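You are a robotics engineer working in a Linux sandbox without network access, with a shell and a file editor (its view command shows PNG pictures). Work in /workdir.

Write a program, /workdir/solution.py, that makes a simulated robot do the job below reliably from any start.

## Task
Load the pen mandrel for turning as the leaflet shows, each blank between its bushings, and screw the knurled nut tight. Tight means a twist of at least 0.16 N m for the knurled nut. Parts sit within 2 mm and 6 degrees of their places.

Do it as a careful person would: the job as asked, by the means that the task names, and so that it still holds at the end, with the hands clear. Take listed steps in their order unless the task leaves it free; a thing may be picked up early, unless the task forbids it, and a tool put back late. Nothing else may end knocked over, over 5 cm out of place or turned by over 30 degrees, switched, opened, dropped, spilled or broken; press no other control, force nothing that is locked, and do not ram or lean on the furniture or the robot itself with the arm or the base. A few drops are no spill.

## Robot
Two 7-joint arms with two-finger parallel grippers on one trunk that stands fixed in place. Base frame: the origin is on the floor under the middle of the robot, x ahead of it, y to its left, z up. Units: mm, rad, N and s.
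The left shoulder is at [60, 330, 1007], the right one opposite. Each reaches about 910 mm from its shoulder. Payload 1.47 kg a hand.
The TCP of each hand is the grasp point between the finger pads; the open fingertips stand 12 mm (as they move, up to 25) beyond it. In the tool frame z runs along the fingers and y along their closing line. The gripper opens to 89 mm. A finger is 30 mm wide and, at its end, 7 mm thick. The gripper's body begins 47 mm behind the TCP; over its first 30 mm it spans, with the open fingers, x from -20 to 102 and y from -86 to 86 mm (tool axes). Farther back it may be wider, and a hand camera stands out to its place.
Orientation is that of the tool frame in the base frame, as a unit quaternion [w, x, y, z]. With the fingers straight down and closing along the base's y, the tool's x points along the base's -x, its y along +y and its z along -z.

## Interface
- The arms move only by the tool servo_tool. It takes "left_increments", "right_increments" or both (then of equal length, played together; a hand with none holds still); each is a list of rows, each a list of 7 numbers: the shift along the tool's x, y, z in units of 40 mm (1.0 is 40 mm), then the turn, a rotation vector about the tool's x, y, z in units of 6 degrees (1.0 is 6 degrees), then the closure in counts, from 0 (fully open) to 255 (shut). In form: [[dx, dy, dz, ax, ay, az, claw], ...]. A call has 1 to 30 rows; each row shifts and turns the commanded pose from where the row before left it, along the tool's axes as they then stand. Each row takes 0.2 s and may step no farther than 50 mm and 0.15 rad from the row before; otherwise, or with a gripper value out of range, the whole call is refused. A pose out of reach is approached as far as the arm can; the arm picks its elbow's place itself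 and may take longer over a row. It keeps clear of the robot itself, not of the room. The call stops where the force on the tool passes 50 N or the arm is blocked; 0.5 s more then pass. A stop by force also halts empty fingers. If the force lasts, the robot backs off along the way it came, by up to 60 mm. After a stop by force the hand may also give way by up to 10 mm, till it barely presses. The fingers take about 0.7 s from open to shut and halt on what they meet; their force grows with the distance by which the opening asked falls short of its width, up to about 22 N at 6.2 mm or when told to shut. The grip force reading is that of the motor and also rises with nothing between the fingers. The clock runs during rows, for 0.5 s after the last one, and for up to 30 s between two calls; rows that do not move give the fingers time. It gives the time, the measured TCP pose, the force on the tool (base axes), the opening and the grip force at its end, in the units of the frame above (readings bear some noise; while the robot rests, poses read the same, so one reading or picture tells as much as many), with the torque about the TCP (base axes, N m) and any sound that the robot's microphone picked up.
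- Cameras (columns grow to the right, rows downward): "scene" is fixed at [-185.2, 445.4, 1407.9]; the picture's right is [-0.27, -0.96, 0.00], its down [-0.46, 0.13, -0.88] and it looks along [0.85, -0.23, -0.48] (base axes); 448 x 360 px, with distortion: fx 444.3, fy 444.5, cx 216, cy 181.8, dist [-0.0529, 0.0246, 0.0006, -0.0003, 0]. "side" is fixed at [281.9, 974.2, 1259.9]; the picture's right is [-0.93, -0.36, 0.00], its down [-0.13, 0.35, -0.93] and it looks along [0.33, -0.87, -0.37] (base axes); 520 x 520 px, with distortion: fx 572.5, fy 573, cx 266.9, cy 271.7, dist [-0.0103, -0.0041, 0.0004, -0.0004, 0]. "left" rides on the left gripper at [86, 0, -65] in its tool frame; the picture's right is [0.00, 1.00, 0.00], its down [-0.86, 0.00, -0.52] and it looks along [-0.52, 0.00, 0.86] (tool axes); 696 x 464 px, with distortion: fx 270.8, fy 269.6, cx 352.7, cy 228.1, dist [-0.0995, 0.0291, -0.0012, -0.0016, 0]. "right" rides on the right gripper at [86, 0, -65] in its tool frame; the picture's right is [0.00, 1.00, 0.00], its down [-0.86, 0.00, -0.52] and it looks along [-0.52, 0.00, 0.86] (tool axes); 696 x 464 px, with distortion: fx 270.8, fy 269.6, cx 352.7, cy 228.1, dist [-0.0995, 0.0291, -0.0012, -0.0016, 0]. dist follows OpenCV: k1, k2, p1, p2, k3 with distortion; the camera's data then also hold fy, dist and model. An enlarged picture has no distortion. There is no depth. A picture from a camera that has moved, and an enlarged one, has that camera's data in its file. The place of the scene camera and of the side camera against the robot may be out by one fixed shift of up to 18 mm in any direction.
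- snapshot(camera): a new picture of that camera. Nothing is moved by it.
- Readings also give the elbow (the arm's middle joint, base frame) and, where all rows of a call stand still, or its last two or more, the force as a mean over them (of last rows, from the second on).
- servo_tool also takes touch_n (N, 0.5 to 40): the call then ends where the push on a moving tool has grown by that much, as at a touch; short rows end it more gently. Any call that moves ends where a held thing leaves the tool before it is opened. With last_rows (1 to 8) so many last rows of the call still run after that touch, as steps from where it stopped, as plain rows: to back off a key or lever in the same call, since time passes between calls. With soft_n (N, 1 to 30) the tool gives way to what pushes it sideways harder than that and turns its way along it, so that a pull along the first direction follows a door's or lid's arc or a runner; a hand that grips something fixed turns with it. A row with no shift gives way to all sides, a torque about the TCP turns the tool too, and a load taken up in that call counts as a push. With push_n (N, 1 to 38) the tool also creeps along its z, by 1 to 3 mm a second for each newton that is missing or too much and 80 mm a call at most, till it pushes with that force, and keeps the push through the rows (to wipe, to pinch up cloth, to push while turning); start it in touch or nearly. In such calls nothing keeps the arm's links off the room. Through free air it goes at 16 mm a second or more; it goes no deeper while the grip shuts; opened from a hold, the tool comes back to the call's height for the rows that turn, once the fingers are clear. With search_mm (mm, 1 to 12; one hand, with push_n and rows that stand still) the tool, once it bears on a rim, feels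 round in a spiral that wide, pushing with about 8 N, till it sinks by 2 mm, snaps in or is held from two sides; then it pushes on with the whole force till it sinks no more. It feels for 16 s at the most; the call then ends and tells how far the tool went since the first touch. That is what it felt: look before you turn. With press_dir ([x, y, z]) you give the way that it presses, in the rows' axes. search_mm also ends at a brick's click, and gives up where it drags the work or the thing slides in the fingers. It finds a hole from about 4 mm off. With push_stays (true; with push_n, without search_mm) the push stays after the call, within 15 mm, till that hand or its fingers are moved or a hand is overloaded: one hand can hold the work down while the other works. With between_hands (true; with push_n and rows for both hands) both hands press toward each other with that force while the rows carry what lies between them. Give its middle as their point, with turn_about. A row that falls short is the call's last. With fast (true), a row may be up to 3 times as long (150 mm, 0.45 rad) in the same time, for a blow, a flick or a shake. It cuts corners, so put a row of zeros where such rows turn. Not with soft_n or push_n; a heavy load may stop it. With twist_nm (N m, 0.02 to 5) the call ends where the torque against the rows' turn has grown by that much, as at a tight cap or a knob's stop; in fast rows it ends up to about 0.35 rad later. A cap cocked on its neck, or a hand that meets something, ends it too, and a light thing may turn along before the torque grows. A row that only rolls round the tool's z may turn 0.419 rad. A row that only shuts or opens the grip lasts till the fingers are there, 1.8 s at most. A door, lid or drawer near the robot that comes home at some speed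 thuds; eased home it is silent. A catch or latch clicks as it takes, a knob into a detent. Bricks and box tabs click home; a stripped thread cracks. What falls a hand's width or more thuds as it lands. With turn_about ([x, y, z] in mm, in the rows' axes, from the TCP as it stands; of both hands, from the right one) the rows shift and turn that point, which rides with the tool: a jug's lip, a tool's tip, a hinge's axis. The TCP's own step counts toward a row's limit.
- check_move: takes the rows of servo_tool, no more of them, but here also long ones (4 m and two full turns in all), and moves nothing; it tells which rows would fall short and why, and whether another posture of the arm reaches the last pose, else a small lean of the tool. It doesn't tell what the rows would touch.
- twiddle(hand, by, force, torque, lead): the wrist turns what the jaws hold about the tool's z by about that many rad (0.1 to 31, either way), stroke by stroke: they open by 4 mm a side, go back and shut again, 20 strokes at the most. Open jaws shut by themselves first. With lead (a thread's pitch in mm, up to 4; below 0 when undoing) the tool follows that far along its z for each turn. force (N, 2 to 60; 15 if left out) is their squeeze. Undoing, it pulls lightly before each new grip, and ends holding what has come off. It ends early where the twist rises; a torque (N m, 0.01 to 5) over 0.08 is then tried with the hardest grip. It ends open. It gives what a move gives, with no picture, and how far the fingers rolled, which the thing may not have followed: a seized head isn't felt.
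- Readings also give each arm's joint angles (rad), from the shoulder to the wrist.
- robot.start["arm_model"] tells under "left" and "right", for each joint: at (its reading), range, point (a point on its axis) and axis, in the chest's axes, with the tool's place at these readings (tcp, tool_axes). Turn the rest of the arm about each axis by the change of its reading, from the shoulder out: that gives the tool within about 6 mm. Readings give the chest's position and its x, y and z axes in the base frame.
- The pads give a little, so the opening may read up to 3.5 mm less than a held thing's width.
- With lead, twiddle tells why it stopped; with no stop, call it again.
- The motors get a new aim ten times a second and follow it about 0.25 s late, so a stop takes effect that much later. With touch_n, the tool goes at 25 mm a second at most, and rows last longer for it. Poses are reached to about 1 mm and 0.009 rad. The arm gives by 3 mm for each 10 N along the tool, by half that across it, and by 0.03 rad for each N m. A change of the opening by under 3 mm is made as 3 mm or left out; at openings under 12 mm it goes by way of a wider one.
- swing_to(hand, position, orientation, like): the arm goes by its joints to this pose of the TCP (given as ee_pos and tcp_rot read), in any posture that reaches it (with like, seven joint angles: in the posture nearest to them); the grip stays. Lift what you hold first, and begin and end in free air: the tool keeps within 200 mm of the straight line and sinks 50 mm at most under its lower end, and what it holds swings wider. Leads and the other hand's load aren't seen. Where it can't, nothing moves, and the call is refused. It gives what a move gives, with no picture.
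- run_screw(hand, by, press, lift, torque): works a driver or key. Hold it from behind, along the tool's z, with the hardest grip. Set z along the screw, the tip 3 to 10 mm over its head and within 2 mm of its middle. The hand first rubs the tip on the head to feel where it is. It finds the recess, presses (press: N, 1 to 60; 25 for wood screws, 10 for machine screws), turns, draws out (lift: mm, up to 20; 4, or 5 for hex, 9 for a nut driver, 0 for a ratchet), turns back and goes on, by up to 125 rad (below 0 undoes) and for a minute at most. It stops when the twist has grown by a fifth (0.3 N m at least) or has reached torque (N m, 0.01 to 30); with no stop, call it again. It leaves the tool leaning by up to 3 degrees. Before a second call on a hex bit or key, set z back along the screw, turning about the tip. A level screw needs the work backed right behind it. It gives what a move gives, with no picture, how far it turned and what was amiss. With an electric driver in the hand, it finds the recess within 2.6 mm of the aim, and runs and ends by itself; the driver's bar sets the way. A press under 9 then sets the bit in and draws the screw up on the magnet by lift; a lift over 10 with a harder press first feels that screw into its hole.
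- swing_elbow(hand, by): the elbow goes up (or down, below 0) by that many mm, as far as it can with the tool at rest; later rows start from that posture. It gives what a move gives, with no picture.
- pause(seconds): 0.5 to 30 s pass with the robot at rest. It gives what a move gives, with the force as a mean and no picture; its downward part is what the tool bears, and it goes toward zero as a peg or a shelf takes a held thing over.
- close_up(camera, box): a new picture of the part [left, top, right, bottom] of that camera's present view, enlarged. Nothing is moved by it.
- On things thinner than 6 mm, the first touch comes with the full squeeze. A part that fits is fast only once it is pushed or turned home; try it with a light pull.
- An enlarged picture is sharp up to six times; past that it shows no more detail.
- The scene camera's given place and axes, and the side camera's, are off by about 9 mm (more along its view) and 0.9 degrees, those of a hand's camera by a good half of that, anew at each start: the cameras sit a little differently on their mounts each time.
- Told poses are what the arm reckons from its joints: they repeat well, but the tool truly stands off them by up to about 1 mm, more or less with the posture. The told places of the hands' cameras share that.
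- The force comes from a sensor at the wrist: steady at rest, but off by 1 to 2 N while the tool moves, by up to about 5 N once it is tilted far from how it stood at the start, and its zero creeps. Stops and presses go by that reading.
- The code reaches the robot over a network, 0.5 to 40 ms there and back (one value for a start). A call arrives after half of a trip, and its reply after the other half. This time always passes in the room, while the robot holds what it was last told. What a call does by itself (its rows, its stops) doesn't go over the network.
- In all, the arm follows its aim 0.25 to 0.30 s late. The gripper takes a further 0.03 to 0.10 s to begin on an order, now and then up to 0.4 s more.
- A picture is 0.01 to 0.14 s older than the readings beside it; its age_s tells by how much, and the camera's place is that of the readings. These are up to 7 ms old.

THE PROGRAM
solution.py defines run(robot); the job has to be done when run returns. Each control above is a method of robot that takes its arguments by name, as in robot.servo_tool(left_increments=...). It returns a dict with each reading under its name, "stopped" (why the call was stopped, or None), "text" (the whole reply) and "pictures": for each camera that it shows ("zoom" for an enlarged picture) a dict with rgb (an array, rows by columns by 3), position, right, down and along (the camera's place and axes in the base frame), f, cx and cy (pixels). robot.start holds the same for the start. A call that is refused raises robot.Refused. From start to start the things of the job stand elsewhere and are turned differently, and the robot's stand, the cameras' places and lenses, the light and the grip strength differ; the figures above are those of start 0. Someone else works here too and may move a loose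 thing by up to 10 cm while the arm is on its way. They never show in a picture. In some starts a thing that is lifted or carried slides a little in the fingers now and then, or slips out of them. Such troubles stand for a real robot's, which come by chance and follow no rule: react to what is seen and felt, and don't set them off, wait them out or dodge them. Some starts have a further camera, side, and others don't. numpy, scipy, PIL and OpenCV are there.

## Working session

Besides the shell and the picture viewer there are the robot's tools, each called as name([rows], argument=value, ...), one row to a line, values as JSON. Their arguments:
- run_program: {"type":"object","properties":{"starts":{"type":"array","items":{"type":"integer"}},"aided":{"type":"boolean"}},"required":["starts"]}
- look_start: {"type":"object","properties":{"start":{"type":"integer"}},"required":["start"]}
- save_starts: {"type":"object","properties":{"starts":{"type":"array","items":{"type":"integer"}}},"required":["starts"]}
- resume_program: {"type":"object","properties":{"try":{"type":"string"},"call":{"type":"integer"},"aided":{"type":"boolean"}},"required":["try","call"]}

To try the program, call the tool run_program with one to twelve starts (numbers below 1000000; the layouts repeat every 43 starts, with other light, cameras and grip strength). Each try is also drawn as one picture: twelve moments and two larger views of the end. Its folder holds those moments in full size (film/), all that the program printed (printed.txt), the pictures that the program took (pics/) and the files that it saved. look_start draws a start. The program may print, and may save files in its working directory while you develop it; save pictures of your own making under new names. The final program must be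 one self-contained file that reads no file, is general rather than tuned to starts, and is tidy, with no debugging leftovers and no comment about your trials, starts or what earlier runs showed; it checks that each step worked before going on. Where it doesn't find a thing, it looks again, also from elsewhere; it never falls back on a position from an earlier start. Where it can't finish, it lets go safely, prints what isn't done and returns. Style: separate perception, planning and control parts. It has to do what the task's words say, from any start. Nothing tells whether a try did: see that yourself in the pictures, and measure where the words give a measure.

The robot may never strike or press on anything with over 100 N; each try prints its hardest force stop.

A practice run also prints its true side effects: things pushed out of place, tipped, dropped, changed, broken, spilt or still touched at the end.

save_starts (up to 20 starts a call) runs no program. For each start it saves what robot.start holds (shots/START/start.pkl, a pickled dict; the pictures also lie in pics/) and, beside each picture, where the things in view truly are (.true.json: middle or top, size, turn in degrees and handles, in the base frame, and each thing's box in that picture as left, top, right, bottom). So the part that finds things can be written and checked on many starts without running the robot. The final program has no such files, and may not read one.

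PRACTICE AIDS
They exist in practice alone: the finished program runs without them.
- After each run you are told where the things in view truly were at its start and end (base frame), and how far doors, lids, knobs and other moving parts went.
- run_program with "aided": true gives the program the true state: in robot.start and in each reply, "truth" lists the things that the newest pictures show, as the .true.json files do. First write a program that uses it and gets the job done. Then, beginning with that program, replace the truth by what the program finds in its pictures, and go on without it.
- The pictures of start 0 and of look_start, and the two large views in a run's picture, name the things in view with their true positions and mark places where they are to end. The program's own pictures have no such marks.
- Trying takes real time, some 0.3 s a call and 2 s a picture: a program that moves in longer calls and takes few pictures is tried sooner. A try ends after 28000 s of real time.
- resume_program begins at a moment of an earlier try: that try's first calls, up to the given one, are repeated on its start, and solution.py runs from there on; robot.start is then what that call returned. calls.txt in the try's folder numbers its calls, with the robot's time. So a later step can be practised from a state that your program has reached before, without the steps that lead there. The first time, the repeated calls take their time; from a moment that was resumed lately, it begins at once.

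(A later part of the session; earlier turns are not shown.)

```bash
cd /workdir && cat src/30_pictures.py src/32_mandrel.py src/34_bench.py
```

```text
# ======================================================================================
# Perception: pictures, and fitting models to their edges
# ======================================================================================

class Picture:
    """A picture with its camera. `mount` corrects the told camera pose; `blinds` are boxes in the way."""

    def __init__(self, shot, mount=np.zeros(6), blinds=()):
        self.shot, self.blinds = shot, blinds
        self.rgb = np.asarray(shot["rgb"])
        told = Pose(shot["position"], np.stack([shot["right"], shot["down"], shot["along"]], 1))
        self.camera = told.nudged(mount, told.R)
        self.eye = self.camera.p

    def remounted(self, mount):
        return Picture(self.shot, mount, self.blinds)

    def project(self, points):
        local = self.camera.to_local(points)
        depth = np.maximum(local[..., 2], 1e-3)
        x, y = local[..., 0] / depth, local[..., 1] / depth
        if "dist" in self.shot:
            k1, k2, p1, p2, k3 = self.shot["dist"]
            rr = np.minimum(x * x + y * y, 9.0)
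            gain = 1 + rr * (k1 + rr * (k2 + rr * k3))
            x, y = (x * gain + 2 * p1 * x * y + p2 * (rr + 2 * x * x),
                    y * gain + 2 * p2 * x * y + p1 * (rr + 2 * y * y))
        f = self.shot["f"]
        return np.stack([self.shot["cx"] + f * x, self.shot["cy"] + self.shot.get("fy", f) * y], -1)

    def scale(self, point):
        """Pixels to the millimetre at that point."""
        return self.shot["f"] / max(self.camera.to_local(point)[2], 1.0)

    def frames(self, points, border=3):
        local, pixel = self.camera.to_local(points), self.project(points)
        size = np.array(self.rgb.shape[1::-1])
        ahead = local[..., 2] > 0.5 * np.linalg.norm(local, axis=-1)
        return ahead & ((pixel > border) & (pixel < size - 1 - border)).all(-1)

    def shows(self, points, border=3):
        seen = self.frames(points, border)
        for box in self.blinds:
            seen[seen] = ~box.hides(points[seen], self.eye)
        return seen

    @staticmethod
    def sample(image, pixels):
        flat = pixels.reshape(-1, 2).astype(np.float32)
        padded = np.pad(flat, ((0, -len(flat) % 1024), (0, 0))).reshape(-1, 1024, 2)
        values = cv2.remap(image, padded, None, cv2.INTER_LINEAR, borderMode=cv2.BORDER_REPLICATE)
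        return values.reshape(-1, *image.shape[2:])[:len(flat)].reshape(*pixels.shape[:-1], *image.shape[2:])

    @cached_property
    def smooth(self):
        return cv2.GaussianBlur(self.rgb.astype(np.float32), (0, 0), 0.9)

    def colours(self, points):
        return self.sample(self.smooth, self.project(points))

    def tones(self, points):
        """Lightness, warmth and yellowness at the points."""
        red, green, blue = np.moveaxis(np.log(self.colours(points) + 8), -1, 0)
        return np.stack([(red + green + blue) / 3, (red - blue) / 2, 2 * green - red - blue], -1)

    @cached_property
    def slopes(self):
        """The colour gradient's tensor (xx, xy, yy), on a scale that lifts dark edges."""
        tone = 100 * np.log(self.smooth + 25)
        grey = tone.mean(2, keepdims=True)
        tone = grey + 1.5 * (tone - grey)
        gx, gy = (cv2.Sobel(tone, cv2.CV_32F, dx, 1 - dx, scale=0.125) for dx in (1, 0))
        return np.stack([(gx * gx).mean(2), (gx * gy).mean(2), (gy * gy).mean(2)], -1)

    @cached_property
    def ridges(self):
        """The pixels on the crests of edges, and a weight for each."""
        xx, xy, yy = np.moveaxis(self.slopes, -1, 0)
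        strength, angle = np.sqrt(xx + yy), 0.5 * np.arctan2(2 * xy, xx - yy)
        pixels = np.argwhere(strength > 2.0)[:, ::-1]
        here, across = (image[pixels[:, 1], pixels[:, 0]] for image in (strength, angle))
        across = np.stack([np.cos(across), np.sin(across)], 1)
        crest = (here >= self.sample(strength, pixels + across)) & (here >= self.sample(strength, pixels - across))
        return pixels[crest].astype(float), np.minimum(here[crest] - 2.0, 6.0)

    def edge_strength(self, pixels, normals):
        """How much more the colour changes across an edge with these normals than along it."""
        xx, xy, yy = np.moveaxis(self.sample(self.slopes, pixels), -1, 0)
        nx, ny = normals[..., 0], normals[..., 1]
        across = np.maximum(xx * nx * nx + 2 * xy * nx * ny + yy * ny * ny, 0)
        return np.maximum(np.sqrt(across) - 1.5 * np.sqrt(np.maximum(xx + yy - across, 0)), 0)

    def outline(self, model, pose, step):
        """The model's visible edge points, in its own frame, and their normals in the picture."""
        local, tangents = model.edges(pose.to_local(self.eye), step)
        points = pose.to_world(local)
        along = self.project(points + 0.2 * tangents @ pose.R.T) - self.project(points)
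        size = np.linalg.norm(along, axis=1)
        keep = self.shows(points) & (size > 0.06 * self.scale(pose.p))
        along = along[keep] / size[keep, None]
        return local[keep], np.stack([-along[:, 1], along[:, 0]], 1)


def evidence(strength):
    return strength / (strength + 1.5)


def edge_scores(model, pose, pictures, shifts=np.zeros((1, 3)), step=1.5):
    """For each shift of the pose, the share (0..1) of the model's edges that the pictures bear out."""
    total, count = np.zeros(len(shifts)), 0
    for picture in pictures:
        local, normals = picture.outline(model, pose, step)
        if len(local):
            pixels = picture.project(pose.to_world(local) + shifts[:, None])
            total += evidence(picture.edge_strength(pixels, normals)).sum(1)
            count += len(local)
    return total / max(count, 20)


def search(model, poses, pictures, shifts, step=1.5):
    """The best of the poses, each tried at all shifts, and its score."""
    best = (-1.0, None)
    for pose in poses:
        scores = edge_scores(model, pose, pictures, shifts, step)
        if scores.max() > best[0]:
            best = (scores.max(), pose.shifted(shifts[scores.argmax()]))
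    return best[1], best[0]


def nearest_edges(picture, pixels, normals, reach):
    """Offsets along the normals to the best edge within `reach` pixels, and how sure each is."""
    offsets = np.linspace(-reach, reach, 2 * int(np.ceil(1.5 * reach)) + 1)
    strength = picture.edge_strength(pixels[:, None] + offsets[:, None] * normals[:, None], normals[:, None])
    before, here, after = strength[:, :-2], strength[:, 1:-1], strength[:, 2:]
    merit = np.where((here >= before) & (here > after), evidence(here), 0) * np.exp(-0.7 * (offsets[1:-1] / reach) ** 2)
    rows, best = np.arange(len(pixels)), merit.argmax(1)
    a, b, c = before[rows, best], here[rows, best], after[rows, best]
    fine = np.clip(0.5 * (a - c) / np.minimum(a - 2 * b + c, -1e-6), -0.5, 0.5)
    return offsets[best + 1] + fine * (offsets[1] - offsets[0]), merit[rows, best]


def refine(model, start, pictures, freedom, axes=np.eye(3), reaches=(1.5, 1.0, 0.6, 0.4), step=0.7):
    """Pull the model onto the pictures' edges. `freedom` gives the likely size of its three
    shifts and three turns in `axes`; `reaches` are the distances (mm) searched round by round."""
    freedom = np.maximum(np.asarray(freedom, float), 1e-6)
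    change, probe = np.zeros(6), np.array([0.05] * 3 + [5e-4] * 3)
    for reach in reaches:
        pose, slopes, gaps, weights = start.nudged(change, axes), [], [], []
        probed = [start.nudged(change + d, axes) for d in np.diag(probe)]
        for picture in pictures:
            local, normals = picture.outline(model, pose, step)
            if len(local) < 5:
                continue
            scale, pixels = picture.scale(pose.p), picture.project(pose.to_world(local))
            offsets, sureness = nearest_edges(picture, pixels, normals, max(2.0, reach * scale))
            moves = np.stack([picture.project(other.to_world(local)) - pixels for other in probed], -1)
            slopes.append((moves * normals[..., None]).sum(1) / probe / scale)
            gaps.append(offsets / scale)
            weights.append(sureness ** 2 / (0.15 ** 2 + (1.0 / scale) ** 2))
        if not gaps:
            break
        slopes, gaps, weights = np.concatenate(slopes) * freedom, np.concatenate(gaps), np.concatenate(weights)
        update = np.zeros(6)
        for softness in (1.0, 0.5, 0.3, 0.3, 0.3):
            w = weights / (1 + ((gaps - slopes @ update) / (softness * reach)) ** 2) ** 2
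            update = np.linalg.solve(slopes.T @ (w[:, None] * slopes) + np.eye(6), slopes.T @ (w * gaps) - change / freedom)
        change = change + update * freedom
    return start.nudged(change, axes)


def warmth(rgb):
    """Positive for wood and brass, near zero for grey, negative for the blue bench."""
    return (rgb[..., 0] - rgb[..., 2]) / (rgb[..., 0] + rgb[..., 2] + 16)


class Plan:
    """A raster on a level plane: rows run along the frame's x, columns along its y."""

    def __init__(self, frame, half_x, half_y, step):
        xs, ys = span(half_x, step), span(half_y, step)
        self.frame, self.step = frame, step
        self.local = grid(xs, ys, [0]).reshape(len(xs), len(ys), 3)
        self.points = frame.to_world(self.local)

    def view(self, picture, lift=0.0):
        """The picture's colours on the raster, and where it has any."""
        points = self.points + lift * UP
        return picture.colours(points), picture.frames(points)


def convolved(image, kernel):
    return cv2.filter2D(image.astype(np.float32), -1, (kernel / kernel.sum()).astype(np.float32), borderType=cv2.BORDER_CONSTANT)


def kernel_axes(half, step, yaw):
    """Coordinates of a kernel's cells along and across a direction."""
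    x, y = np.meshgrid(span(half, step), span(half, step), indexing="ij")
    return x * np.cos(yaw) + y * np.sin(yaw), y * np.cos(yaw) - x * np.sin(yaw)


# ======================================================================================
# Perception: the mandrel, and the hand camera's true mounting
# ======================================================================================

def spot_mandrel(pictures, step=4.0):
    """Rough poses of the mandrel's base, best first: an orange rectangle on blue with a dark middle."""
    plan = Plan(Pose([650, 0, BENCH_HEIGHT + Mandrel.BASE_THICKNESS]), 450, 750, step)
    yaws, (a, b) = deg(np.arange(0, 180, 7.5)), Mandrel.BASE
    votes = np.zeros((len(yaws), *plan.points.shape[:2]), np.float32)
    for picture in pictures:
        rgb, seen = plan.view(picture)
        orange = np.clip((warmth(rgb) - 0.1) / 0.2, 0, 1) * seen
        blue = np.clip(0.3 - warmth(rgb) / 0.12, 0, 1) * seen
        for vote, yaw in zip(votes, yaws):
            u, v = np.abs(kernel_axes(100, step, yaw))
            wood = convolved(orange, (u < a - 2) & (v < b - 2) & (np.hypot(u, v) > 22))
            middle = convolved(orange, np.hypot(u, v) < 12)
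            around = convolved(blue - orange, (u < a + 20) & (v < b + 20) & ((u > a + 2) | (v > b + 2)))
            vote += ndimage.gaussian_filter(wood ** 2 * np.clip(wood - middle + 0.2, 0, 0.7) * np.clip(around + 0.2, 0, 1), 4 / step)
    best, found = votes.max(0), []
    while best.max() > 0.04 and len(found) < 3:
        cell = np.unravel_index(best.argmax(), best.shape)
        found.append(yawed(plan.points[cell], yaws[votes[(slice(None), *cell)].argmax()]))
        best[np.linalg.norm(plan.points - plan.points[cell], axis=-1) < 90] = 0
    return found


def fit_mandrel(picture, guess, slack):
    """The mandrel's pose as this one picture shows it, searched within `slack` mm of the guess; None if absent."""
    turns = span(deg(slack / 2), deg(1.5))
    shifts = grid(span(slack, 1.2), span(slack, 1.2), span(slack, 8.0)) @ [EX, EY, unit(picture.eye - guess.p)]
    pose, _ = search(Mandrel, [guess.nudged(np.r_[0, 0, 0, 0, 0, turn]) for turn in turns], [picture], shifts, step=4.0)
    pose = refine(Mandrel, pose, [picture], [3, 3, 8, 0.003, 0.003, 0.02], reaches=(2.0, 1.5, 1.0, 0.7))
    tip, score = find_tip(picture, pose, 5.0)
    if score < 0.3:
        return None
    pose = refine(Mandrel, aimed_at(pose, tip), [picture], [2, 2, 2, 0.01, 0.01, 0.02], reaches=(0.8, 0.5, 0.4))
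    return pose if edge_scores(Mandrel, pose, [picture])[0] > 0.5 else None


def aimed_at(mandrel, tip):
    """The mandrel tilted about its foot until its rod points at the given tip."""
    axis = mandrel.R[:, 2]
    return Pose(mandrel.p, rotation(np.cross(axis, unit(tip - mandrel.p))) @ mandrel.R)


def find_tip(picture, mandrel, slack):
    """Where the rod's end shows, taken at its known height, and how well."""
    guess = Pose(mandrel.to_world(Mandrel.LANDMARKS[-1]))
    pose, _ = search(RodTip, [guess], [picture], grid(span(slack, 0.15), span(slack, 0.15), [0]))
    pose = refine(RodTip, pose, [picture], [0.5, 0.5, 0, 0, 0, 0], reaches=(0.3, 0.2))
    return pose.p, edge_scores(RodTip, pose, [picture])[0]


def fit_fingers(picture, fingers, tool):
    """The tool's pose as the picture shows it, and how well."""
    axes = picture.camera.R
    pose, _ = search(fingers, [tool], [picture], grid(span(6, 0.3), span(6, 0.3), span(8, 1.0)) @ axes.T)
    pose = refine(fingers, pose, [picture], [2, 2, 2, 0.002, 0.002, 0.005], axes, reaches=(0.8, 0.5, 0.3))
    return pose, edge_scores(fingers, pose, [picture])[0]


def calibrate(sightings, anchors=()):
    """The one upright mandrel and the camera mount that explain all sightings, (picture, mandrel
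    pose in it), and all anchors, (picture, known points, where they show in it)."""
    first = sightings[0][1]

    def misfit(picture, mount, points, seen):
        return (picture.remounted(mount).project(points) - picture.project(seen)).ravel() / picture.scale(seen.mean(0))

    def residuals(x):
        points = yawed(x[:3], x[3]).to_world(Mandrel.LANDMARKS)
        return np.concatenate([misfit(picture, x[4:], points, pose.to_world(Mandrel.LANDMARKS)) / 0.3 for picture, pose in sightings]
                              + [misfit(picture, x[4:], known, seen) / 0.12 for picture, known, seen in anchors]
                              + [x[4:7] / [6, 6, 20], x[7:] / 0.012])

    x = least_squares(residuals, np.r_[first.p, first.yaw, np.zeros(6)], loss="soft_l1", x_scale=[1, 1, 1, .01] + [1] * 3 + [.005] * 3).x
    return yawed(x[:3], x[3]), x[4:]


# ======================================================================================
# Perception: the fixtures on the bench
# ======================================================================================

class Survey:
    """Views of the bench from several stations; each view is a mosaic of pictures."""

    def __init__(self, views, scene):
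        self.views, self.scene = views, scene
        self.plan = Plan(scene.mandrel.at_height(scene.bench), 580, 280, 2.0)
        self.layer = lru_cache(maxsize=None)(self.layer)
        for picture in sum(views, []):
            picture.blinds = [*picture.blinds, *scene.rod_blinds()]
        near = np.abs(self.plan.local[..., :2] / [280, 140]).max(-1) < 1
        tones = np.vstack([tone[seen & near] for tone, seen in self.layer(0)])
        self.bench_tone = np.median(tones[tones[:, 1] < np.median(tones[:, 1])], axis=0)

    def layer(self, lift):
        """For each view, its tones on the plan raised by `lift`, and where it has any."""
        points, layers = self.plan.points + lift * UP, []
        for view in self.views:
            tones, seen = np.zeros(points.shape, np.float32), np.zeros(points.shape[:2], bool)
            for picture in view:
                here = picture.shows(points)
                if here.any():
                    tones[here] = picture.tones(points[here])
                    seen |= here
            layers.append((tones, seen))
        return layers

    def cover(self, shade, lift):
        """The share of the views that show the shade at each place of the raised plan, and where any view reaches."""
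        total = sum(shade.match(tones - self.bench_tone) * seen for tones, seen in self.layer(lift))
        count = sum(seen.astype(np.float32) for _, seen in self.layer(lift))
        return total / np.maximum(count, 1), count > 0

    def bare_places(self):
        """Places with nothing but bench for some way round."""
        bare = ndimage.distance_transform_edt(self.cover(BLUE, 0)[0] > 0.3) * self.plan.step > 40
        return self.plan.points[::8, ::8][bare[::8, ::8]]

    def pictures_of(self, place):
        """From each view, the picture that has the place nearest to its middle."""
        point = place + 20 * UP

        def off_middle(picture):
            return np.abs(picture.project(point) / picture.rgb.shape[1::-1] - 0.5).max()
        best = [min(view, key=off_middle) for view in self.views]
        return [picture for picture in best if picture.frames(point, 8)]

    def best_match(self, image, yaws, template, reach):
        """The pose on the plan at which template(u, v) -> (inside, outside) best fits the image, and how well."""
        plan, best = self.plan, (-np.inf, None)
        coarse = cv2.blur(image.astype(np.float32), (2, 2))[::2, ::2]
        for yaw in yaws:
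            inside, outside = template(*kernel_axes(reach, 2 * plan.step, yaw))
            merit = convolved(coarse, inside) - convolved(coarse, outside)
            if merit.max() > best[0]:
                cell = np.unravel_index(merit.argmax(), merit.shape)
                best = (merit.max(), yawed(plan.points[::2, ::2][cell], plan.frame.yaw + yaw))
        return best[1], best[0]


def find_slab(survey, slab, taken):
    """The fixture of that kind outside of the boxes taken by others; None if it is not to be seen."""
    def template(u, v):
        over = np.maximum(np.abs(u) - slab.half[0], np.abs(v) - slab.half[1])
        return over < -2, (over > 2) & (over < 16)

    wood, seen = survey.cover(slab.shade, slab.height)
    wood = np.where(seen, wood, 0.4)
    for box in taken:
        wood = wood * (box.distance(survey.plan.points + 8 * UP) > 3)
    guess, merit = survey.best_match(wood, deg(np.arange(0, 180, 5)), template, np.hypot(*slab.half) + 20)
    if merit < 0.25:
        return None
    guess = guess.shifted(slab.height * UP)
    pictures = [picture for view in survey.views for picture in view if picture.frames(guess.p, -150)]
    turned = [guess.nudged(np.r_[0, 0, 0, 0, 0, turn]) for turn in span(deg(7.5), deg(1.5))]
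    slack = span(slab.half[0] / 4, 1.5)
    pose, _ = search(slab, turned, pictures, grid(slack, slack, [0]), step=3.0)
    return Fixture(slab, refine(slab, pose, pictures, [2, 2, 0, 0, 0, 0.03], reaches=(2.5, 1.5)))


def find_leaflet(survey):
    """By the line where the paper meets the bench."""
    def template(u, v):
        over = np.abs(u) - Leaflet.HALF_WIDTH
        return (over < 0) & (v > 2) & (v < 22), (over < 30) & (v > -22) & (v < np.where(over < 0, -2, 8))

    paper, _ = survey.cover(PAPER, 0)
    pose, merit = survey.best_match(paper * (survey.plan.local[..., 1] > -30), span(deg(44), deg(2)), template, Leaflet.HALF_WIDTH + 40)
    return Fixture(Leaflet, pose) if merit > 0.25 else None


def find_wall(survey):
    """A wall is assumed to stand wherever the bench ends on the right."""
    blue, _ = survey.cover(BLUE, 0)
    local = survey.plan.local
    share = blue[:, np.abs(local[0, :, 1]) < 140].mean(1)
    return Fixture(Wall, survey.plan.frame @ Pose([local[share > 0.25, 0, 0].max(), 0, 0]))


def find_fixtures(survey):
    fixtures, taken = [find_leaflet(survey), find_wall(survey)], [survey.scene.base()]
    for slab in (KIT_TRAY, BUSHING_BOARD, BLANK_STAND):
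        fixtures.append(find_slab(survey, slab, taken))
        taken += fixtures[-1].solids()[:1] if fixtures[-1] else []
    return [fixture for fixture in fixtures if fixture]
```

```bash
cd /workdir && cat src/36_parts.py src/38_checks.py; cat dev/dig.py
```

```text
# ======================================================================================
# Perception: the loose parts
# ======================================================================================

def posed(kind, place, floor, lean, yaw):
    """A part resting on a floor at that place, with its axis `lean` off the vertical toward `yaw`."""
    R = rotation(yaw * UP) @ rotation(lean * EY)
    return Pose([place[0], place[1], floor + kind.half_height(R[2, 2])], R)


def postures(kind, leans, step):
    """(lean, yaw) of the distinct ways in which a part may rest at those leans (degrees)."""
    found = []
    for lean in leans:
        if lean > 90 and kind.reversible:
            continue
        if lean % 180 == 0:
            yaws = np.arange(0, 90, step / 2) if kind.square else [0]
        else:
            yaws = np.arange(0, 180 if lean == 90 and kind.reversible else 360, step)
        found += [(deg(lean), deg(yaw)) for yaw in yaws]
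    return found


def colour_score(kind, pose, pictures, bench_tone):
    """The share of the part's visible surface that has its shade."""
    matches = []
    for picture in pictures:
        points = pose.to_world(kind.skin(pose.to_local(picture.eye)))
        points = points[picture.shows(points)]
        if len(points):
            matches.append(kind.shade.match(picture.tones(points) - bench_tone))
    return float(np.concatenate(matches).mean()) if matches else 0.0


def outline_score(kind, pose, picture):
    """From 0 to 1: the share of the model's edges that lie right on edges in the picture, times
    the share of the picture's edges on and about the part that the model accounts for."""
    scale = picture.scale(pose.p)
    local, normals = picture.outline(kind, pose, min(0.5, 1 / scale))
    if len(local) < 20:
        return 0.0
    pixels, play = picture.project(pose.to_world(local)), 0.7 + 0.3 * scale
    offsets, sureness = nearest_edges(picture, pixels, normals, 3 * play)
    hits = sureness * np.exp(-0.5 * (offsets / play) ** 2)
    ridges, weights = picture.ridges
    hull = cv2.convexHull(pixels.astype(np.float32))[:, 0]
    near = ((ridges > hull.min(0) - 2.5 * scale) & (ridges < hull.max(0) + 2.5 * scale)).all(1)
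    gaps = KDTree(pixels).query(ridges[near])[0]
    inside = np.array([cv2.pointPolygonTest(hull, ridge, False) > 0 for ridge in ridges[near].tolist()], bool)
    weights = weights[near] * (inside | (gaps < 2.5 * scale))
    return float(hits.mean() * (weights @ np.exp(-0.5 * (gaps / (play + 0.4)) ** 2)) / max(weights.sum(), 1e-6))


def blobs(image, radius, distance):
    """How much a disc outshines the discs at that distance on both sides of it, whichever way; lines give nothing."""
    disc = convolved(image, np.hypot(*kernel_axes(radius, 1, 0)) <= radius)
    beside = [ndimage.shift(disc, distance * heading(way)[:2], order=0) for way in deg(np.arange(0, 360, 22.5))]
    return disc - np.minimum(beside[:8], beside[8:]).max(0)


@dataclass
class Sighting:
    part: Part
    score: float


class PartFinder:
    """Finds parts in a survey: colour says where to try, and edges say what is there and how it lies."""
    SURE, LIKELY, POSSIBLE = 0.38, 0.24, 0.16
    # leans in degrees, how much a sighting of them counts, and at how many places they are tried
    POSTURES = (((0,), 1.0, 6), ((90,), 0.95, 6), ((180,), 0.85, 6), ((20, 40, 60, 75, 105, 120, 140, 160), 0.8, 2))

    def __init__(self, survey):
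        self.survey, self.scene = survey, survey.scene

    def places(self, kind, taken, count):
        """Where the kind's shade stands out from its surroundings, best first."""
        survey, plan = self.survey, self.survey.plan
        lifts = (11, 28, 45) if kind.square else (11, 28)
        merit = np.max([blobs(survey.cover(kind.shade, lift)[0], kind.radius / plan.step, (kind.length / 2 + kind.radius + 6) / plan.step)
                        for lift in lifts], axis=0)
        merit *= self.on_bench
        for solid in taken:
            merit *= solid.distance(np.dstack([plan.points[..., :2], np.full(merit.shape, solid.pose.p[2])])) > 3
        places = []
        while len(places) < count and merit.max() > 0.03:
            places.append(plan.points[np.unravel_index(merit.argmax(), merit.shape)])
            merit[np.linalg.norm(plan.points - places[-1], axis=-1) < kind.radius + kind.length / 4] = 0
        return places

    @cached_property
    def on_bench(self):
        """Where on the plan a loose part can be."""
        plan = self.survey.plan
        blue = ndimage.binary_opening(self.survey.cover(BLUE, 0)[0] > 0.5, iterations=4)
        pieces, _ = ndimage.label(blue)
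        cells = np.argwhere(pieces == np.bincount(pieces[blue]).argmax())[:, ::-1].astype(np.int32)
        area = cv2.fillConvexPoly(np.zeros(blue.shape, np.uint8), cv2.convexHull(cells), 1) > 0
        area = ndimage.binary_dilation(area, np.ones((25, 1))) & (np.hypot(plan.local[..., 0], plan.local[..., 1]) > Mandrel.FLANGE[0])
        for fixture in self.scene.fixtures:
            if fixture.model in (Leaflet, Wall):
                for solid in fixture.solids():
                    area &= solid.distance(plan.points) > (16 if fixture.model is Wall else 0)
            if fixture.model is Leaflet:
                u, v, _ = np.moveaxis(fixture.pose.to_local(plan.points), -1, 0)
                area &= (v < 0) | (np.abs(u) > Leaflet.HALF_WIDTH + 0.8 * v)
        return area

    def appraise(self, kind, pose, pictures):
        """How well the pictures bear out the part; each of them may be a little out of line."""
        colour = colour_score(kind, pose, pictures, self.survey.bench_tone)
        outlines = [outline_score(kind, aligned(kind, pose, picture), picture) for picture in pictures]
        return float(np.mean([score for score in outlines if score] or [0.0])) * min(1.0, 0.3 + colour / 0.5)

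    def could_rest(self, part, taken):
        """Whether the part is level, or has something to lean on."""
        props = self.scene.fixed_solids()[1:] + taken
        return is_level(part.pose) or any(solid.distance(part.pose.p) < part.kind.diagonal / 2 + 3 for solid in props)

    def fit(self, kind, place, leans, pictures):
        """The best sighting of the kind near the place, among those leans."""
        fineness = 1.0 if max((picture.scale(place) for picture in pictures), default=0) < 2.5 else 0.65
        slack = span(kind.length / 4 + 3, fineness * (1.4 if kind.square else 1.0))
        step, shifts, trials = 3.5 if kind.square else 2.0, grid(slack, slack, [0]), []
        for floor in self.scene.floors(place, kind.length / 2 + 5):
            for lean, yaw in postures(kind, leans, 15 if kind.square else 22.5):
                trials.append(search(kind, [posed(kind, place, floor, lean, yaw)], pictures, shifts, step))
        sightings = [Sighting(None, 0.0)]
        for guess, _ in sorted(trials, key=lambda trial: -trial[1])[:4]:
            pose = settled(kind, guess, pictures, fineness * np.array([1.8, 1.2, 0.9]))
            if is_level(guess) or not is_level(pose, deg(9)):
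                sightings.append(Sighting(Part(kind, pose), self.appraise(kind, pose, pictures)))
        return max(sightings, key=lambda sighting: sighting.score)

    def identify(self, kind, places, pictures_of, taken, enough):
        """The best sighting at any of the places; the usual ways to rest are tried first."""
        best = Sighting(None, 0.0)
        for leans, weight, count in self.POSTURES:
            for place in places[:count]:
                sighting = self.fit(kind, place, leans, pictures_of(place))
                if sighting.part and all(solid.distance(sighting.part.pose.p) > 2 for solid in taken):
                    sighting.score *= weight if self.could_rest(sighting.part, taken) else 0.7 * weight
                    best = max(best, sighting, key=lambda other: other.score)
                if best.score > enough:
                    return best
        return best

    def find_all(self, kinds):
        """A sighting for each of the kinds that can be made out; the showiest are looked for first."""
        found = []
        for kind in sorted(kinds, key=(LONG_BLANK, NUT, BRASS_BUSHING, SHORT_BLANK, SPACER, BLACK_BUSHING, STEEL_BUSHING).index):
            taken = [other.part.solid() for other in found]
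            sighting = self.identify(kind, self.places(kind, taken, 6), self.survey.pictures_of, taken, self.SURE)
            if sighting.score > self.POSSIBLE:
                found.append(sighting)
        return found


def is_level(pose, tolerance=0.01):
    """Whether the part stands or lies flat."""
    return abs(wrap(np.arccos(np.clip(pose.R[2, 2], -1, 1)), np.pi / 2)) < tolerance


def aligned(kind, pose, picture):
    """The pose shifted a little across the line of sight, to where this one picture has it."""
    axes = picture.camera.R
    pose, _ = search(kind, [pose], [picture], grid(span(1.6, 0.4), span(1.6, 0.4), [0]) @ axes.T)
    return refine(kind, pose, [picture], [0.25, 0.25, 0, 0, 0, 0], axes, (0.8,), 1.0)


def settled(kind, pose, pictures, reaches):
    """The pose refined on the pictures, in the ways that a part resting like this is free."""
    rise = abs(pose.R[2, 2])
    if rise > 0.999:
        return refine(kind, pose, pictures, [2, 2, 0.7, 0, 0, 0.1 * kind.square], reaches=reaches, step=1.0)
    axes = rotation(azimuth_of(pose.R[:, 2]) * UP)
    freedom = [2, 2, 0.7, 0, 0, 0.15] if rise < 0.001 else [2, 2, 3, 0.1 * kind.square, 0.15, 0.15]
    return refine(kind, pose, pictures, freedom, axes, reaches, step=1.0)



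# ======================================================================================
# Perception: close looks at one part
# ======================================================================================

def resting(part, picture, slack):
    """The part as the picture shows it, at rest within `slack` mm of where it was thought to be."""
    kind, pose = part.kind, part.pose
    turns = span(deg(12), deg(4)) if kind.square or abs(part.axis[2]) < 0.99 else [0]
    shifts = grid(span(slack, 0.4), span(slack, 0.4), [0])
    pose, _ = search(kind, [pose.nudged(np.r_[0, 0, 0, 0, 0, turn]) for turn in turns], [picture], shifts)
    pose = settled(kind, pose, [picture], (0.9, 0.6, 0.4))
    return Sighting(Part(kind, pose), outline_score(kind, pose, picture))


def overturned(part):
    """The part with its ends swapped, filling the same room."""
    return Part(part.kind, part.pose @ FLIP)


def support(kind, pose, picture):
    """The length (mm) of the picture's edges that the part accounts for, each counted once, less
    a share of the length of the edges that it should show."""
    scale = picture.scale(pose.p)
    local, normals = picture.outline(kind, pose, 1 / scale)
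    if len(local) < 20:
        return 0.0
    pixels, play = picture.project(pose.to_world(local)), 0.7 + 0.2 * scale
    offsets, sureness = nearest_edges(picture, pixels, normals, 3 * play)
    crowds = [KDTree(points).query_ball_point(points, 1.6, return_length=True) for points in (pixels + offsets[:, None] * normals, pixels)]
    return float((sureness * np.exp(-0.5 * (offsets / play) ** 2) / crowds[0] - 0.3 / crowds[1]).sum() * 3.2 / scale)


def between_fingers(kind, expected, tool, picture):
    """The held part's pose as the picture shows it. It may have slid along the pads and turned about their
    closing line; a turn, or a slide along the line of sight, is only believed if it fits clearly better."""
    closing = tool.R[:, 1]
    across = unit(np.cross(closing, expected.p - picture.eye))
    axes = np.stack([np.cross(closing, across), closing, across], 1)

    def fitted(turn, depths, freedom):
        shifts = grid(depths, span(1.6, 0.4), span(12, 0.4)) @ axes.T
        pose, _ = search(kind, [expected.nudged(np.r_[0, 0, 0, turn * closing])], [picture], shifts)
        pose = refine(kind, pose, [picture], [freedom, 0.7, 1.5, 0.01, 0.015, 0.01], axes, reaches=(0.9, 0.6, 0.4, 0.3))
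        return support(kind, pose, picture), pose

    still, pose = fitted(0.0, [0], 0.15)
    slid, other = max((fitted(turn, span(8, 2.0), 1.0) for turn in span(deg(36), deg(2 if kind.square else 3))), key=lambda fit: fit[0])
    return expected if max(still, slid) < 8 else other if slid > 1.12 * still + 1 else pose


class Stacked:
    """A kind of part on the rod, less the edges that the rod or the part below it hides or shares."""

    def __init__(self, kind):
        self.kind = kind

    def edges(self, eye, step):
        points, tangents = self.kind.edges(eye, step)
        shown = (points[:, 2] > self.kind.level(self.kind.band[0]) + 1) & (np.hypot(points[:, 0], points[:, 1]) > 5)
        return points[shown], tangents[shown]


def on_rod(scene, picture):
    """How far over its seat the next part shows on the rod, and how well."""
    kind, seat = STACK[scene.loaded], scene.seat(scene.loaded)
    model, sideways = Stacked(kind), unit(np.cross(UP, picture.eye - seat.p))
    poses = [seat @ yawed([0, 0, 0], turn) for turn in (span(deg(44), deg(4)) if kind.square else [0])]
    pose, score = search(model, poses, [picture], grid(span(2.4, 0.3), np.arange(-3.5, 14, 0.3)) @ [sideways, UP], step=0.7)
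    return pose.p[2] - seat.p[2], score
import sys,glob,re
import numpy as np
def vec(l,k):
    m=re.search(k+r' \[([^\]]*)\]',l); return np.array(m.group(1).split(),float) if m else np.zeros(3)
for pat in sys.argv[1:]:
  for f in sorted(glob.glob(f'/workdir/runs/{pat}*/log.txt')):
    print('==',f.split('/')[3]); prev=''; rods=[]; flips=[]; tw=0
    for l in open(f):
        l=l.rstrip()
        if not l or l.startswith('....'): continue
        w=l.split(']',1)[-1].split(); k=w[0] if w else ''; show=True
        if k=='calibrate': show='views 6 anchors 1' not in l
        elif k=='find_all': l=l[:13]+' survey '+'; '.join(s for s in l[22:].split('; ') if ' 0deg' not in s or float(s.split()[-1])<.38)+f" n={l.count('deg')}"
        elif k=='transfer': show='bench' in l or 'NONE' in l or max(map(float,re.findall(r' c ([\d.]+)',l)))>6 or 'drop 0' not in l
        elif k=='resting':
            if prev.split(']',1)[-1].split()[0]=='resting' and prev[:5]==l[:5]: flips.append(prev.split()[prev.split().index('resting')+1]+'/'+w[1]); show=False
            else: show=float(w[1])<.33 or np.abs(vec(l,'shift')).max()>2.5
        elif k=='between_fingers': show=float(w[1])<.12 or np.abs(vec(l,'shift')).max()>2 or np.abs(vec(l,'turn')).max()>3 or 3<int(w[-1] if w[-1].isdigit() else 0)%90<87
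        elif k=='find_tip': show=float(w[-1])>.5 and np.abs(vec(l,'find_tip')).max()>1
        elif k=='touch_down': show='True' in l and 'goal' in l and float(w[-1])>2 or ' z ' in l
        elif k=='feel_down': show=float(w[3])>1.5
        elif k=='on_rod':
            v=vec(l,'(?:spacer|bushing|blank|nut)'); rods.append(f'{v[0]:.1f}:{v[1]:.2f}'); show=False
        elif k=='travel': show='False' in l
        elif k=='swing_elbow': show=False
        elif k=='twiddle':
            show='stopped' in l and 'torque asked' not in l
            if 'stopped' not in l: tw+=float(w[1]) if w[1]!='None' else 0
        if show: print(l[:210])
        prev=l
    print('   rod',' '.join(rods),'| flips',' '.join(flips),f'| twiddle {tw:.1f}')
```

```bash
cd /workdir && ls runs | tr '\n' ' '; echo; grep -l "slipped" runs/*/log.txt; for f in $(grep -l "slipped" runs/*/log.txt); do echo == $f; grep -A3 "slipped" $f | cut -c1-330 | grep -v "^--" | head -24; done
```

```text
004_start3 005_start3 006_start3 007_start3 008_start3 009_start3 010_start0 010_start1 011_start0 011_start1 012_start25 013_start25 014_start25 015_start86 015_start87 015_start89 016_start100 016_start101 016_start104 016_start108 016_start109 016_start129 016_start90 016_start91 016_start92 016_start94 016_start97 016_start98 017_start106 017_start107 017_start113 017_start117 017_start122 017_start123 017_start124 017_start125 017_start126 017_start127 017_start128 017_start130 018_start0 019_start0 020_start0 021_start3 022_start3 023_start3 024_start3 025_start3 026_start3 027_start3 028_start25 028_start36 029_start172 029_start173 029_start177 029_start180 030_start106 030_start113 030_start117 030_start122 030_start128 030_start177 031_start113 031_start122 031_start128 031_start177 032_start176 032_start183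 032_start186 032_start192 032_start194 032_start208 032_start210 032_start213 
runs/032_start213/log.txt
== runs/032_start213/log.txt
[ 66   100s] TROUBLE in take : the spacer slipped out of the fingers
[ 68   103s] on_rod spacer [-3.5   0.15] err [135.63 300.26  33.89] true tilt 0
[ 89   113s] find_all long blank [ 651. -295.  760.] 0deg 0.54; knurled nut [645. -79. 752.] 0deg 0.54; brass bushing [577. -54. 758.] 0deg 0.42; short blank [ 643. -427.  770.] 0deg 0.56; spacer [ 552. -500.  738.] 0deg 0.62; black bushing [602. -79. 754.] 0deg 0.41; steel bushing [558.  -8. 754.] 0deg 0.37
[ 89   113s] transfer spacer: tilt 56 az 4 c 0.0 way 1 w 15+16 -> rod tilt 56 az 3 c 0.0 way 1 drop 0
[135   206s] TROUBLE in thread : the steel bushing slipped out of the fingers
[137   208s] on_rod steel bushing [10.9   0.18] err [  93.63 -158.74   33.39] true tilt 0
[158   219s] find_all long blank [ 651. -295.  759.] 0deg 0.56; knurled nut [645. -79. 752.] 0deg 0.38; brass bushing [577. -54. 758.] 0deg 0.38; short blank [ 643. -427.  769.] 0deg 0.56; black bushing [602. -79. 754.] 0deg 0.38; steel bushing [593. -41. 754.] 0deg 0.37
[165   250s] identify steel bushing 0.50 [593.62 -40.79 754.38] lean 0 err [-0.38  0.21  0.38] true tilt 0
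[225   354s] TROUBLE in take : the long blank slipped out of the fingers
[227   357s] on_rod long blank [13.    0.16] err [-23.37 109.26  77.89] true tilt 90
[243   366s] find_all long blank [ 711. -309.  741.] 90deg 0.47; knurled nut [645. -79. 752.] 0deg 0.51; brass bushing [577. -54. 758.] 0deg 0.43; short blank [ 643. -427.  770.] 0deg 0.57; black bushing [602. -79. 754.] 0deg 0.42
[250   387s] identify long blank 0.61 [ 711.1  -309.42  740.  ] lean 90 err [ 0.1  -0.42 -1.  ] true tilt 90
[320   496s] TROUBLE in take : the short blank slipped out of the fingers
[322   501s] on_rod short blank [13.9   0.19] err [ 90.63 220.26 142.89] true tilt 90
[343   511s] find_all knurled nut [645. -79. 752.] 0deg 0.49; short blank [ 596. -420.  742.] 90deg 0.60; black bushing [602. -79. 754.] 0deg 0.39
[348   531s] identify short blank 0.61 [ 596.47 -420.99  739.82] lean 90 err [-0.53 -0.99 -1.18] true tilt 90
```

View /workdir/start0/pics/000_side.png

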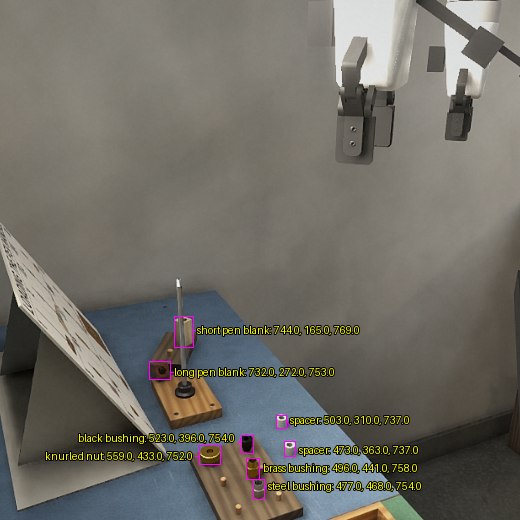

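```bash
cd /workdir && ls runs/029_start177 runs/032_start213; grep -l "slipped" runs/*/printed.txt; for f in runs/028_start25 runs/029_start177 runs/017_start1*; do grep -h -A2 "slipped" $f/printed.txt | cut -c1-200 | grep -v "^--" | head -14; done; sed -n 55,72p runs/032_start213/calls.txt | cut -c1-250
```

```text
runs/029_start177:
calls.txt
dump.pkl
film
film.png
pics
printed.txt
solution.py

runs/032_start213:
calls.txt
dump.pkl
film
film.png
log.txt
pics
printed.txt
solution.py
runs/029_start177/printed.txt
[ 45    69s] TROUBLE in take : the spacer slipped out of the fingers
[ 47    71s] on_rod spacer [-3.5   0.15] err [  18.85 -159.9    30.55] true tilt 90
[ 68    82s] find_all long blank [703. 172. 771.] 0deg 0.49; knurled nut [577. 451. 749.] 0deg 0.47; brass bushing [493. 428. 754.] 0deg 0.45; short blank [736. 123. 767.] 0deg 0.57; spacer [426. 406.
[129   182s] TROUBLE in take : the spacer slipped out of the fingers
[131   184s] on_rod spacer [-3.5   0.12] err [  58.85 -107.9    30.55] true tilt 180
[147   194s] find_all long blank [703. 172. 771.] 0deg 0.50; knurled nut [577. 449. 750.] 0deg 0.52; brass bushing [493. 427. 755.] 0deg 0.40; short blank [737. 122. 766.] 0deg 0.44; spacer [426. 406.
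[266   384s] TROUBLE in take : the long blank slipped out of the fingers
[268   386s] on_rod long blank [12.4   0.17] err [-155.15   55.1    74.55] true tilt 90
[289   397s] find_all long blank [820. 255. 739.] 90deg 0.55; knurled nut [579. 450. 749.] 0deg 0.52; brass bushing [494. 426. 755.] 0deg 0.43; short blank [736. 122. 767.] 0deg 0.64; spacer [426. 406
55 86.4 s servo_tool
56 86.4 s close_up
57 87.6 s servo_tool
58 88.8 s servo_tool
59 90.0 s servo_tool
60 91.1 s servo_tool
61 92.5 s servo_tool
62 93.7 s servo_tool
63 95.3 s servo_tool
64 96.8 s servo_tool
65 99.2 s servo_tool
66 100.2 s servo_tool
67 102.8 s swing_to
68 102.8 s close_up
69 104.6 s servo_tool
70 107.2 s swing_to
71 107.2 s close_up
72 107.2 s close_up
```

```bash
cd /workdir && grep -n -B6 -A8 "did not close" runs/032_start192/log.txt | cut -c1-260; sed -n 192,206p runs/032_start192/calls.txt; grep -n -B8 -A3 "slid too far" runs/032_start194/log.txt | cut -c1-200
```

```text
44-[178   268s] find_tip [ 0.43 -0.05  0.  ] 0.93
45-[182   274s] touch_down False over goal 32.2
46-[184   277s] touch_down True over goal 0.0
47-[188   284s] on_rod black bushing [0.1 0.8] err [-0.78  0.28  0.19] true tilt 0
48-[188   284s] transfer spacer: tilt 45 az -1 c 0.0 way 1 w 15+16 -> rod tilt 45 az 8 c 0.1 way 1 drop 0
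49-[192   290s] resting 0.66 shift [0.26 0.27 0.11] turn 0.0 lean 0 err [-0.45  0.37  0.63] true tilt 0
50:[201   303s] TROUBLE in take : the fingers did not close on the spacer
51-[203   306s] on_rod spacer [-0.2   0.19] err [ -0.78   0.28 155.69] true tilt 0
52-[224   315s] find_all knurled nut [ 705. -111.  753.] 0deg 0.56; spacer [ 528. -241.  738.] 0deg 0.69
53-[224   315s] transfer spacer: tilt 50 az 4 c 0.0 way 1 w 15+16 -> rod tilt 50 az -23 c 0.2 way 1 drop 0
54-[228   330s] resting 0.63 shift [ 0.17 -0.1  -0.09] turn 0.0 lean 0 err [-0.15  0.05  0.9 ] true tilt 0
55-[240   346s] between_fingers 0.41 shift [-0.21  0.57 -0.01] turn [-0.49  0.16  0.  ] err [-0.27 -0.15  0.92] true tilt 1
56-[240   346s] find_tip [ 0.61 -0.29  0.  ] 0.92
57-[244   352s] touch_down True over goal 15.5
58-[245   358s] feel_down over goal 0.6 lateral [-0.46 -0.15] F [-0.88 -0.08  4.49]
192 290.3 s close_up
193 291.5 s servo_tool
194 292.7 s servo_tool
195 293.8 s servo_tool
196 295.0 s servo_tool
197 296.3 s servo_tool
198 297.5 s servo_tool
199 298.6 s servo_tool
200 300.0 s servo_tool
201 302.7 s servo_tool
202 305.8 s swing_to
203 305.8 s close_up
204 307.4 s servo_tool
205 310.1 s swing_to
206 310.1 s close_up
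19-[ 90   149s] between_fingers 0.44 shift [0.92 0.29 0.25] turn [ 0.23 -0.18  0.  ] err [ 0.31 -0.17 -0.86] true tilt 0
20-[ 90   149s] find_tip [ 0.5  -0.31  0.  ] 0.92
21-[ 96   158s] touch_down False over goal 154.8
22-[101   167s] on_rod steel bushing [0.4  0.73] err [-0.15 -0.28 -0.92] true tilt 0
23-[101   167s] transfer long blank: tilt 45 az 84 c 0.9 way 1 w 22+16 -> rod tilt 45 az 83 c 0.9 way 1 drop 0
24-[105   174s] resting 0.46 shift [ 0.11 -0.95 -0.21] turn 0.1 lean 0 err [-0.27 -0.7  -0.22] true tilt 0
25-[116   190s] between_fingers 0.35 shift [-0.43 -1.05 -0.03] turn [ 0.11 -0.08  0.05] err [ 0.97 -0.88 -0.57] true tilt 0
26-[116   190s] find_tip [ 0.37 -0.73  0.  ] 0.91
27:[117   192s] TROUBLE in thread : the long blank has slid too far in the fingers
28-[120   197s] between_fingers 0.36 shift [ 0.13  1.07 -0.08] turn [ 0.08 -0.26  0.13] err [-0.2  -0.55  0.32] true tilt 0
29-[122   202s] touch_down True over goal -58.5
30-[126   209s] on_rod long blank [13.6   0.17] err [117.85 106.72  58.58] true tilt 0
```

```bash
cd /workdir && cat > solution.py <<'E'
def run(robot):
    s=robot.start
    print({k:s[k] for k in s if k.startswith('right_') and 'joint' not in k}, s.get('stopped'))
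    for i in range(2):
        r=robot.pause(seconds=0.5); print(r['right_opening'],r['right_finger_force'])
E
```

```text
(no output)
```

resume_program(try="032_start192", call=199, aided=true)

```text
start 192: the program ran to its end; ended at 301 s after 2 calls; force stops 0; side effects: none; picture: runs/033_start192/film.png
truly, at the start (base frame, mm): spacer middle [549.0, -256.0, 737.0], turned -132.0 degrees; steel bushing middle [610.0, -21.0, 754.0], turned -72.0 degrees; long pen blank middle [637.0, -376.0, 759.0], turned -44.0 degrees; brass bushing middle [626.0, -69.0, 758.0], turned -72.0 degrees; short pen blank middle [606.0, -474.0, 769.0], turned -106.0 degrees; black bushing middle [641.0, -116.0, 754.0], turned -72.0 degrees; spacer middle [557.0, -191.0, 737.0], turned 164.0 degrees; knurled nut middle [706.0, -111.0, 752.0], turned 97.0 degrees; bushing board middle [650.0, -61.0, 743.0], turned -72.0 degrees
truly, at the end (base frame, mm): spacer middle [688.0, -250.0, 771.0], turned -131.0 degrees; steel bushing middle [688.0, -250.0, 787.0], turned -105.0 degrees; long pen blank middle [688.0, -250.0, 819.0], turned 0.0 degrees; brass bushing middle [688.0, -250.0, 854.0], turned -107.0 degrees; short pen blank middle [688.0, -250.0, 884.0], turned -90.0 degrees; black bushing middle [688.0, -250.0, 910.0], turned -71.0 degrees; spacer middle [528.0, -241.0, 737.0], turned 164.0 degrees; knurled nut middle [706.0, -111.0, 752.0], turned 97.0 degrees; bushing board middle [651.0, -61.0, 743.0], turned -72.0 degrees; blank stand middle [614.0, -446.0, 743.0], turned -106.0 degrees; mandrel leaflet middle [871.0, -251.0, 863.0], turned -100.0 degrees; kit tray middle [698.0, 185.0, 748.0], turned -90.0 degrees
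{'right_ee_pos': [549.0, -192.3, 761.8], 'right_tcp_rot': [-0.051, 0.916, 0.123, 0.379], 'right_ft_force': [-0.1, -0.4, 0.3], 'right_mean force': [-0.18, -0.36, 0.29], 'right_torque': [0.02, 0.02, 0.04], 'right_opening': 0.0, 'right_finger_force': 22.8, 'right_elbow': [261.9, -298.9, 1223.9]} None
0.0 22.6
0.0 22.2
```

```bash
cd /workdir && grep -B3 "slipped" runs/032_start213/log.txt | cut -c1-260;  grep -B2 "slipped" runs/029_start177/printed.txt | cut -c1-260; grep -i -c "slip\|left the" runs/028_start25/printed.txt runs/01[2-4]*/printed.txt
```

```text
[ 52    80s] transfer spacer: tilt 56 az 4 c 0.1 way 1 w 15+16 -> rod tilt 56 az -42 c 0.4 way 1 drop 0
[ 56    86s] resting 0.67 shift [0.31 0.17 0.72] turn 0.0 lean 0 err [-0.29  0.55  0.71] true tilt 0
[ 65    99s] servo_tool stopped: stopped in row 10 (right hand): the held thing left the tool; the commanded pose is now the measured one
[ 66   100s] TROUBLE in take : the spacer slipped out of the fingers
--
[124   188s] resting 0.47 shift [-0.23  0.23  0.07] turn 0.0 lean 0 err [-0.55  0.54  0.61] true tilt 0
[124   188s] resting 0.21 shift [-0.02  0.29  0.1 ] turn 0.0 lean 180 err [-0.35  0.6   0.64] true tilt 0
[133   201s] swing_to stopped: stopped (right hand): the held thing left the tool; the commanded pose is now the measured one
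[135   206s] TROUBLE in thread : the steel bushing slipped out of the fingers
--
[212   332s] transfer long blank: tilt 50 az 20 c 0.7 way 2 w 22+16 -> rod tilt 50 az 79 c 0.8 way 1 drop 0
[217   340s] resting 0.49 shift [0.04 0.04 0.32] turn 0.8 lean 0 err [-0.12  0.48  0.43] true tilt 0
[224   351s] servo_tool stopped: stopped in row 5 (right hand): the held thing left the tool; the commanded pose is now the measured one
[225   354s] TROUBLE in take : the long blank slipped out of the fingers
--
[306   473s] transfer short blank: tilt 62 az -51 c 0.5 way 1 w 22+16 -> rod tilt 62 az -12 c 0.5 way 1 drop 0
[310   482s] resting 0.56 shift [-0.12 -0.06 -0.11] turn 0.5 lean 0 err [-0.16  0.48  0.5 ] true tilt 0
[319   495s] servo_tool stopped: stopped in row 9 (right hand): the held thing left the tool; the commanded pose is now the measured one
[320   496s] TROUBLE in take : the short blank slipped out of the fingers
[ 38    57s] resting 0.69 shift [0.42 0.12 0.32] turn 0.0 lean 0 err [ 0.04  0.06 -1.77] true tilt 0
[ 44    66s] servo_tool stopped: stopped in row 10 (left hand): the held thing left the tool; the commanded pose is now the measured one
[ 45    69s] TROUBLE in take : the spacer slipped out of the fingers
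--
[119   169s] resting 0.43 shift [-0.98  0.71  0.63] turn 1.6 lean 90 err [-0.81  0.37 -2.39] true tilt 90
[128   182s] servo_tool stopped: stopped in row 10 (left hand): the held thing left the tool; the commanded pose is now the measured one
[129   182s] TROUBLE in take : the spacer slipped out of the fingers
--
[257   370s] resting 0.37 shift [-0.91 -0.04  0.21] turn 0.1 lean 0 err [-0.2   0.73 -2.59] true tilt 0
[265   383s] servo_tool stopped: stopped in row 7 (left hand): the held thing left the tool; the commanded pose is now the measured one
[266   384s] TROUBLE in take : the long blank slipped out of the fingers
runs/028_start25/printed.txt:0
runs/012_start25/printed.txt:2
runs/013_start25/printed.txt:0
runs/014_start25/printed.txt:0
```

```bash
cd /workdir && cat > solution.py <<'E'
def run(robot):
    for rows in ([[0,0,1,0,0,0,0]], [[0,0,2,0,0,0,0],[-25,0,0,0,0,0,0],[25,0,0,0,0,0,0]], [[0,0,0,0,0,60,0]],[[0,0,0,0,0,-60,0]]):
        r=robot.check_move(left_increments=rows)
        print({k:v for k,v in r.items() if k!='pictures'})
E
```

```text
(no output)
```

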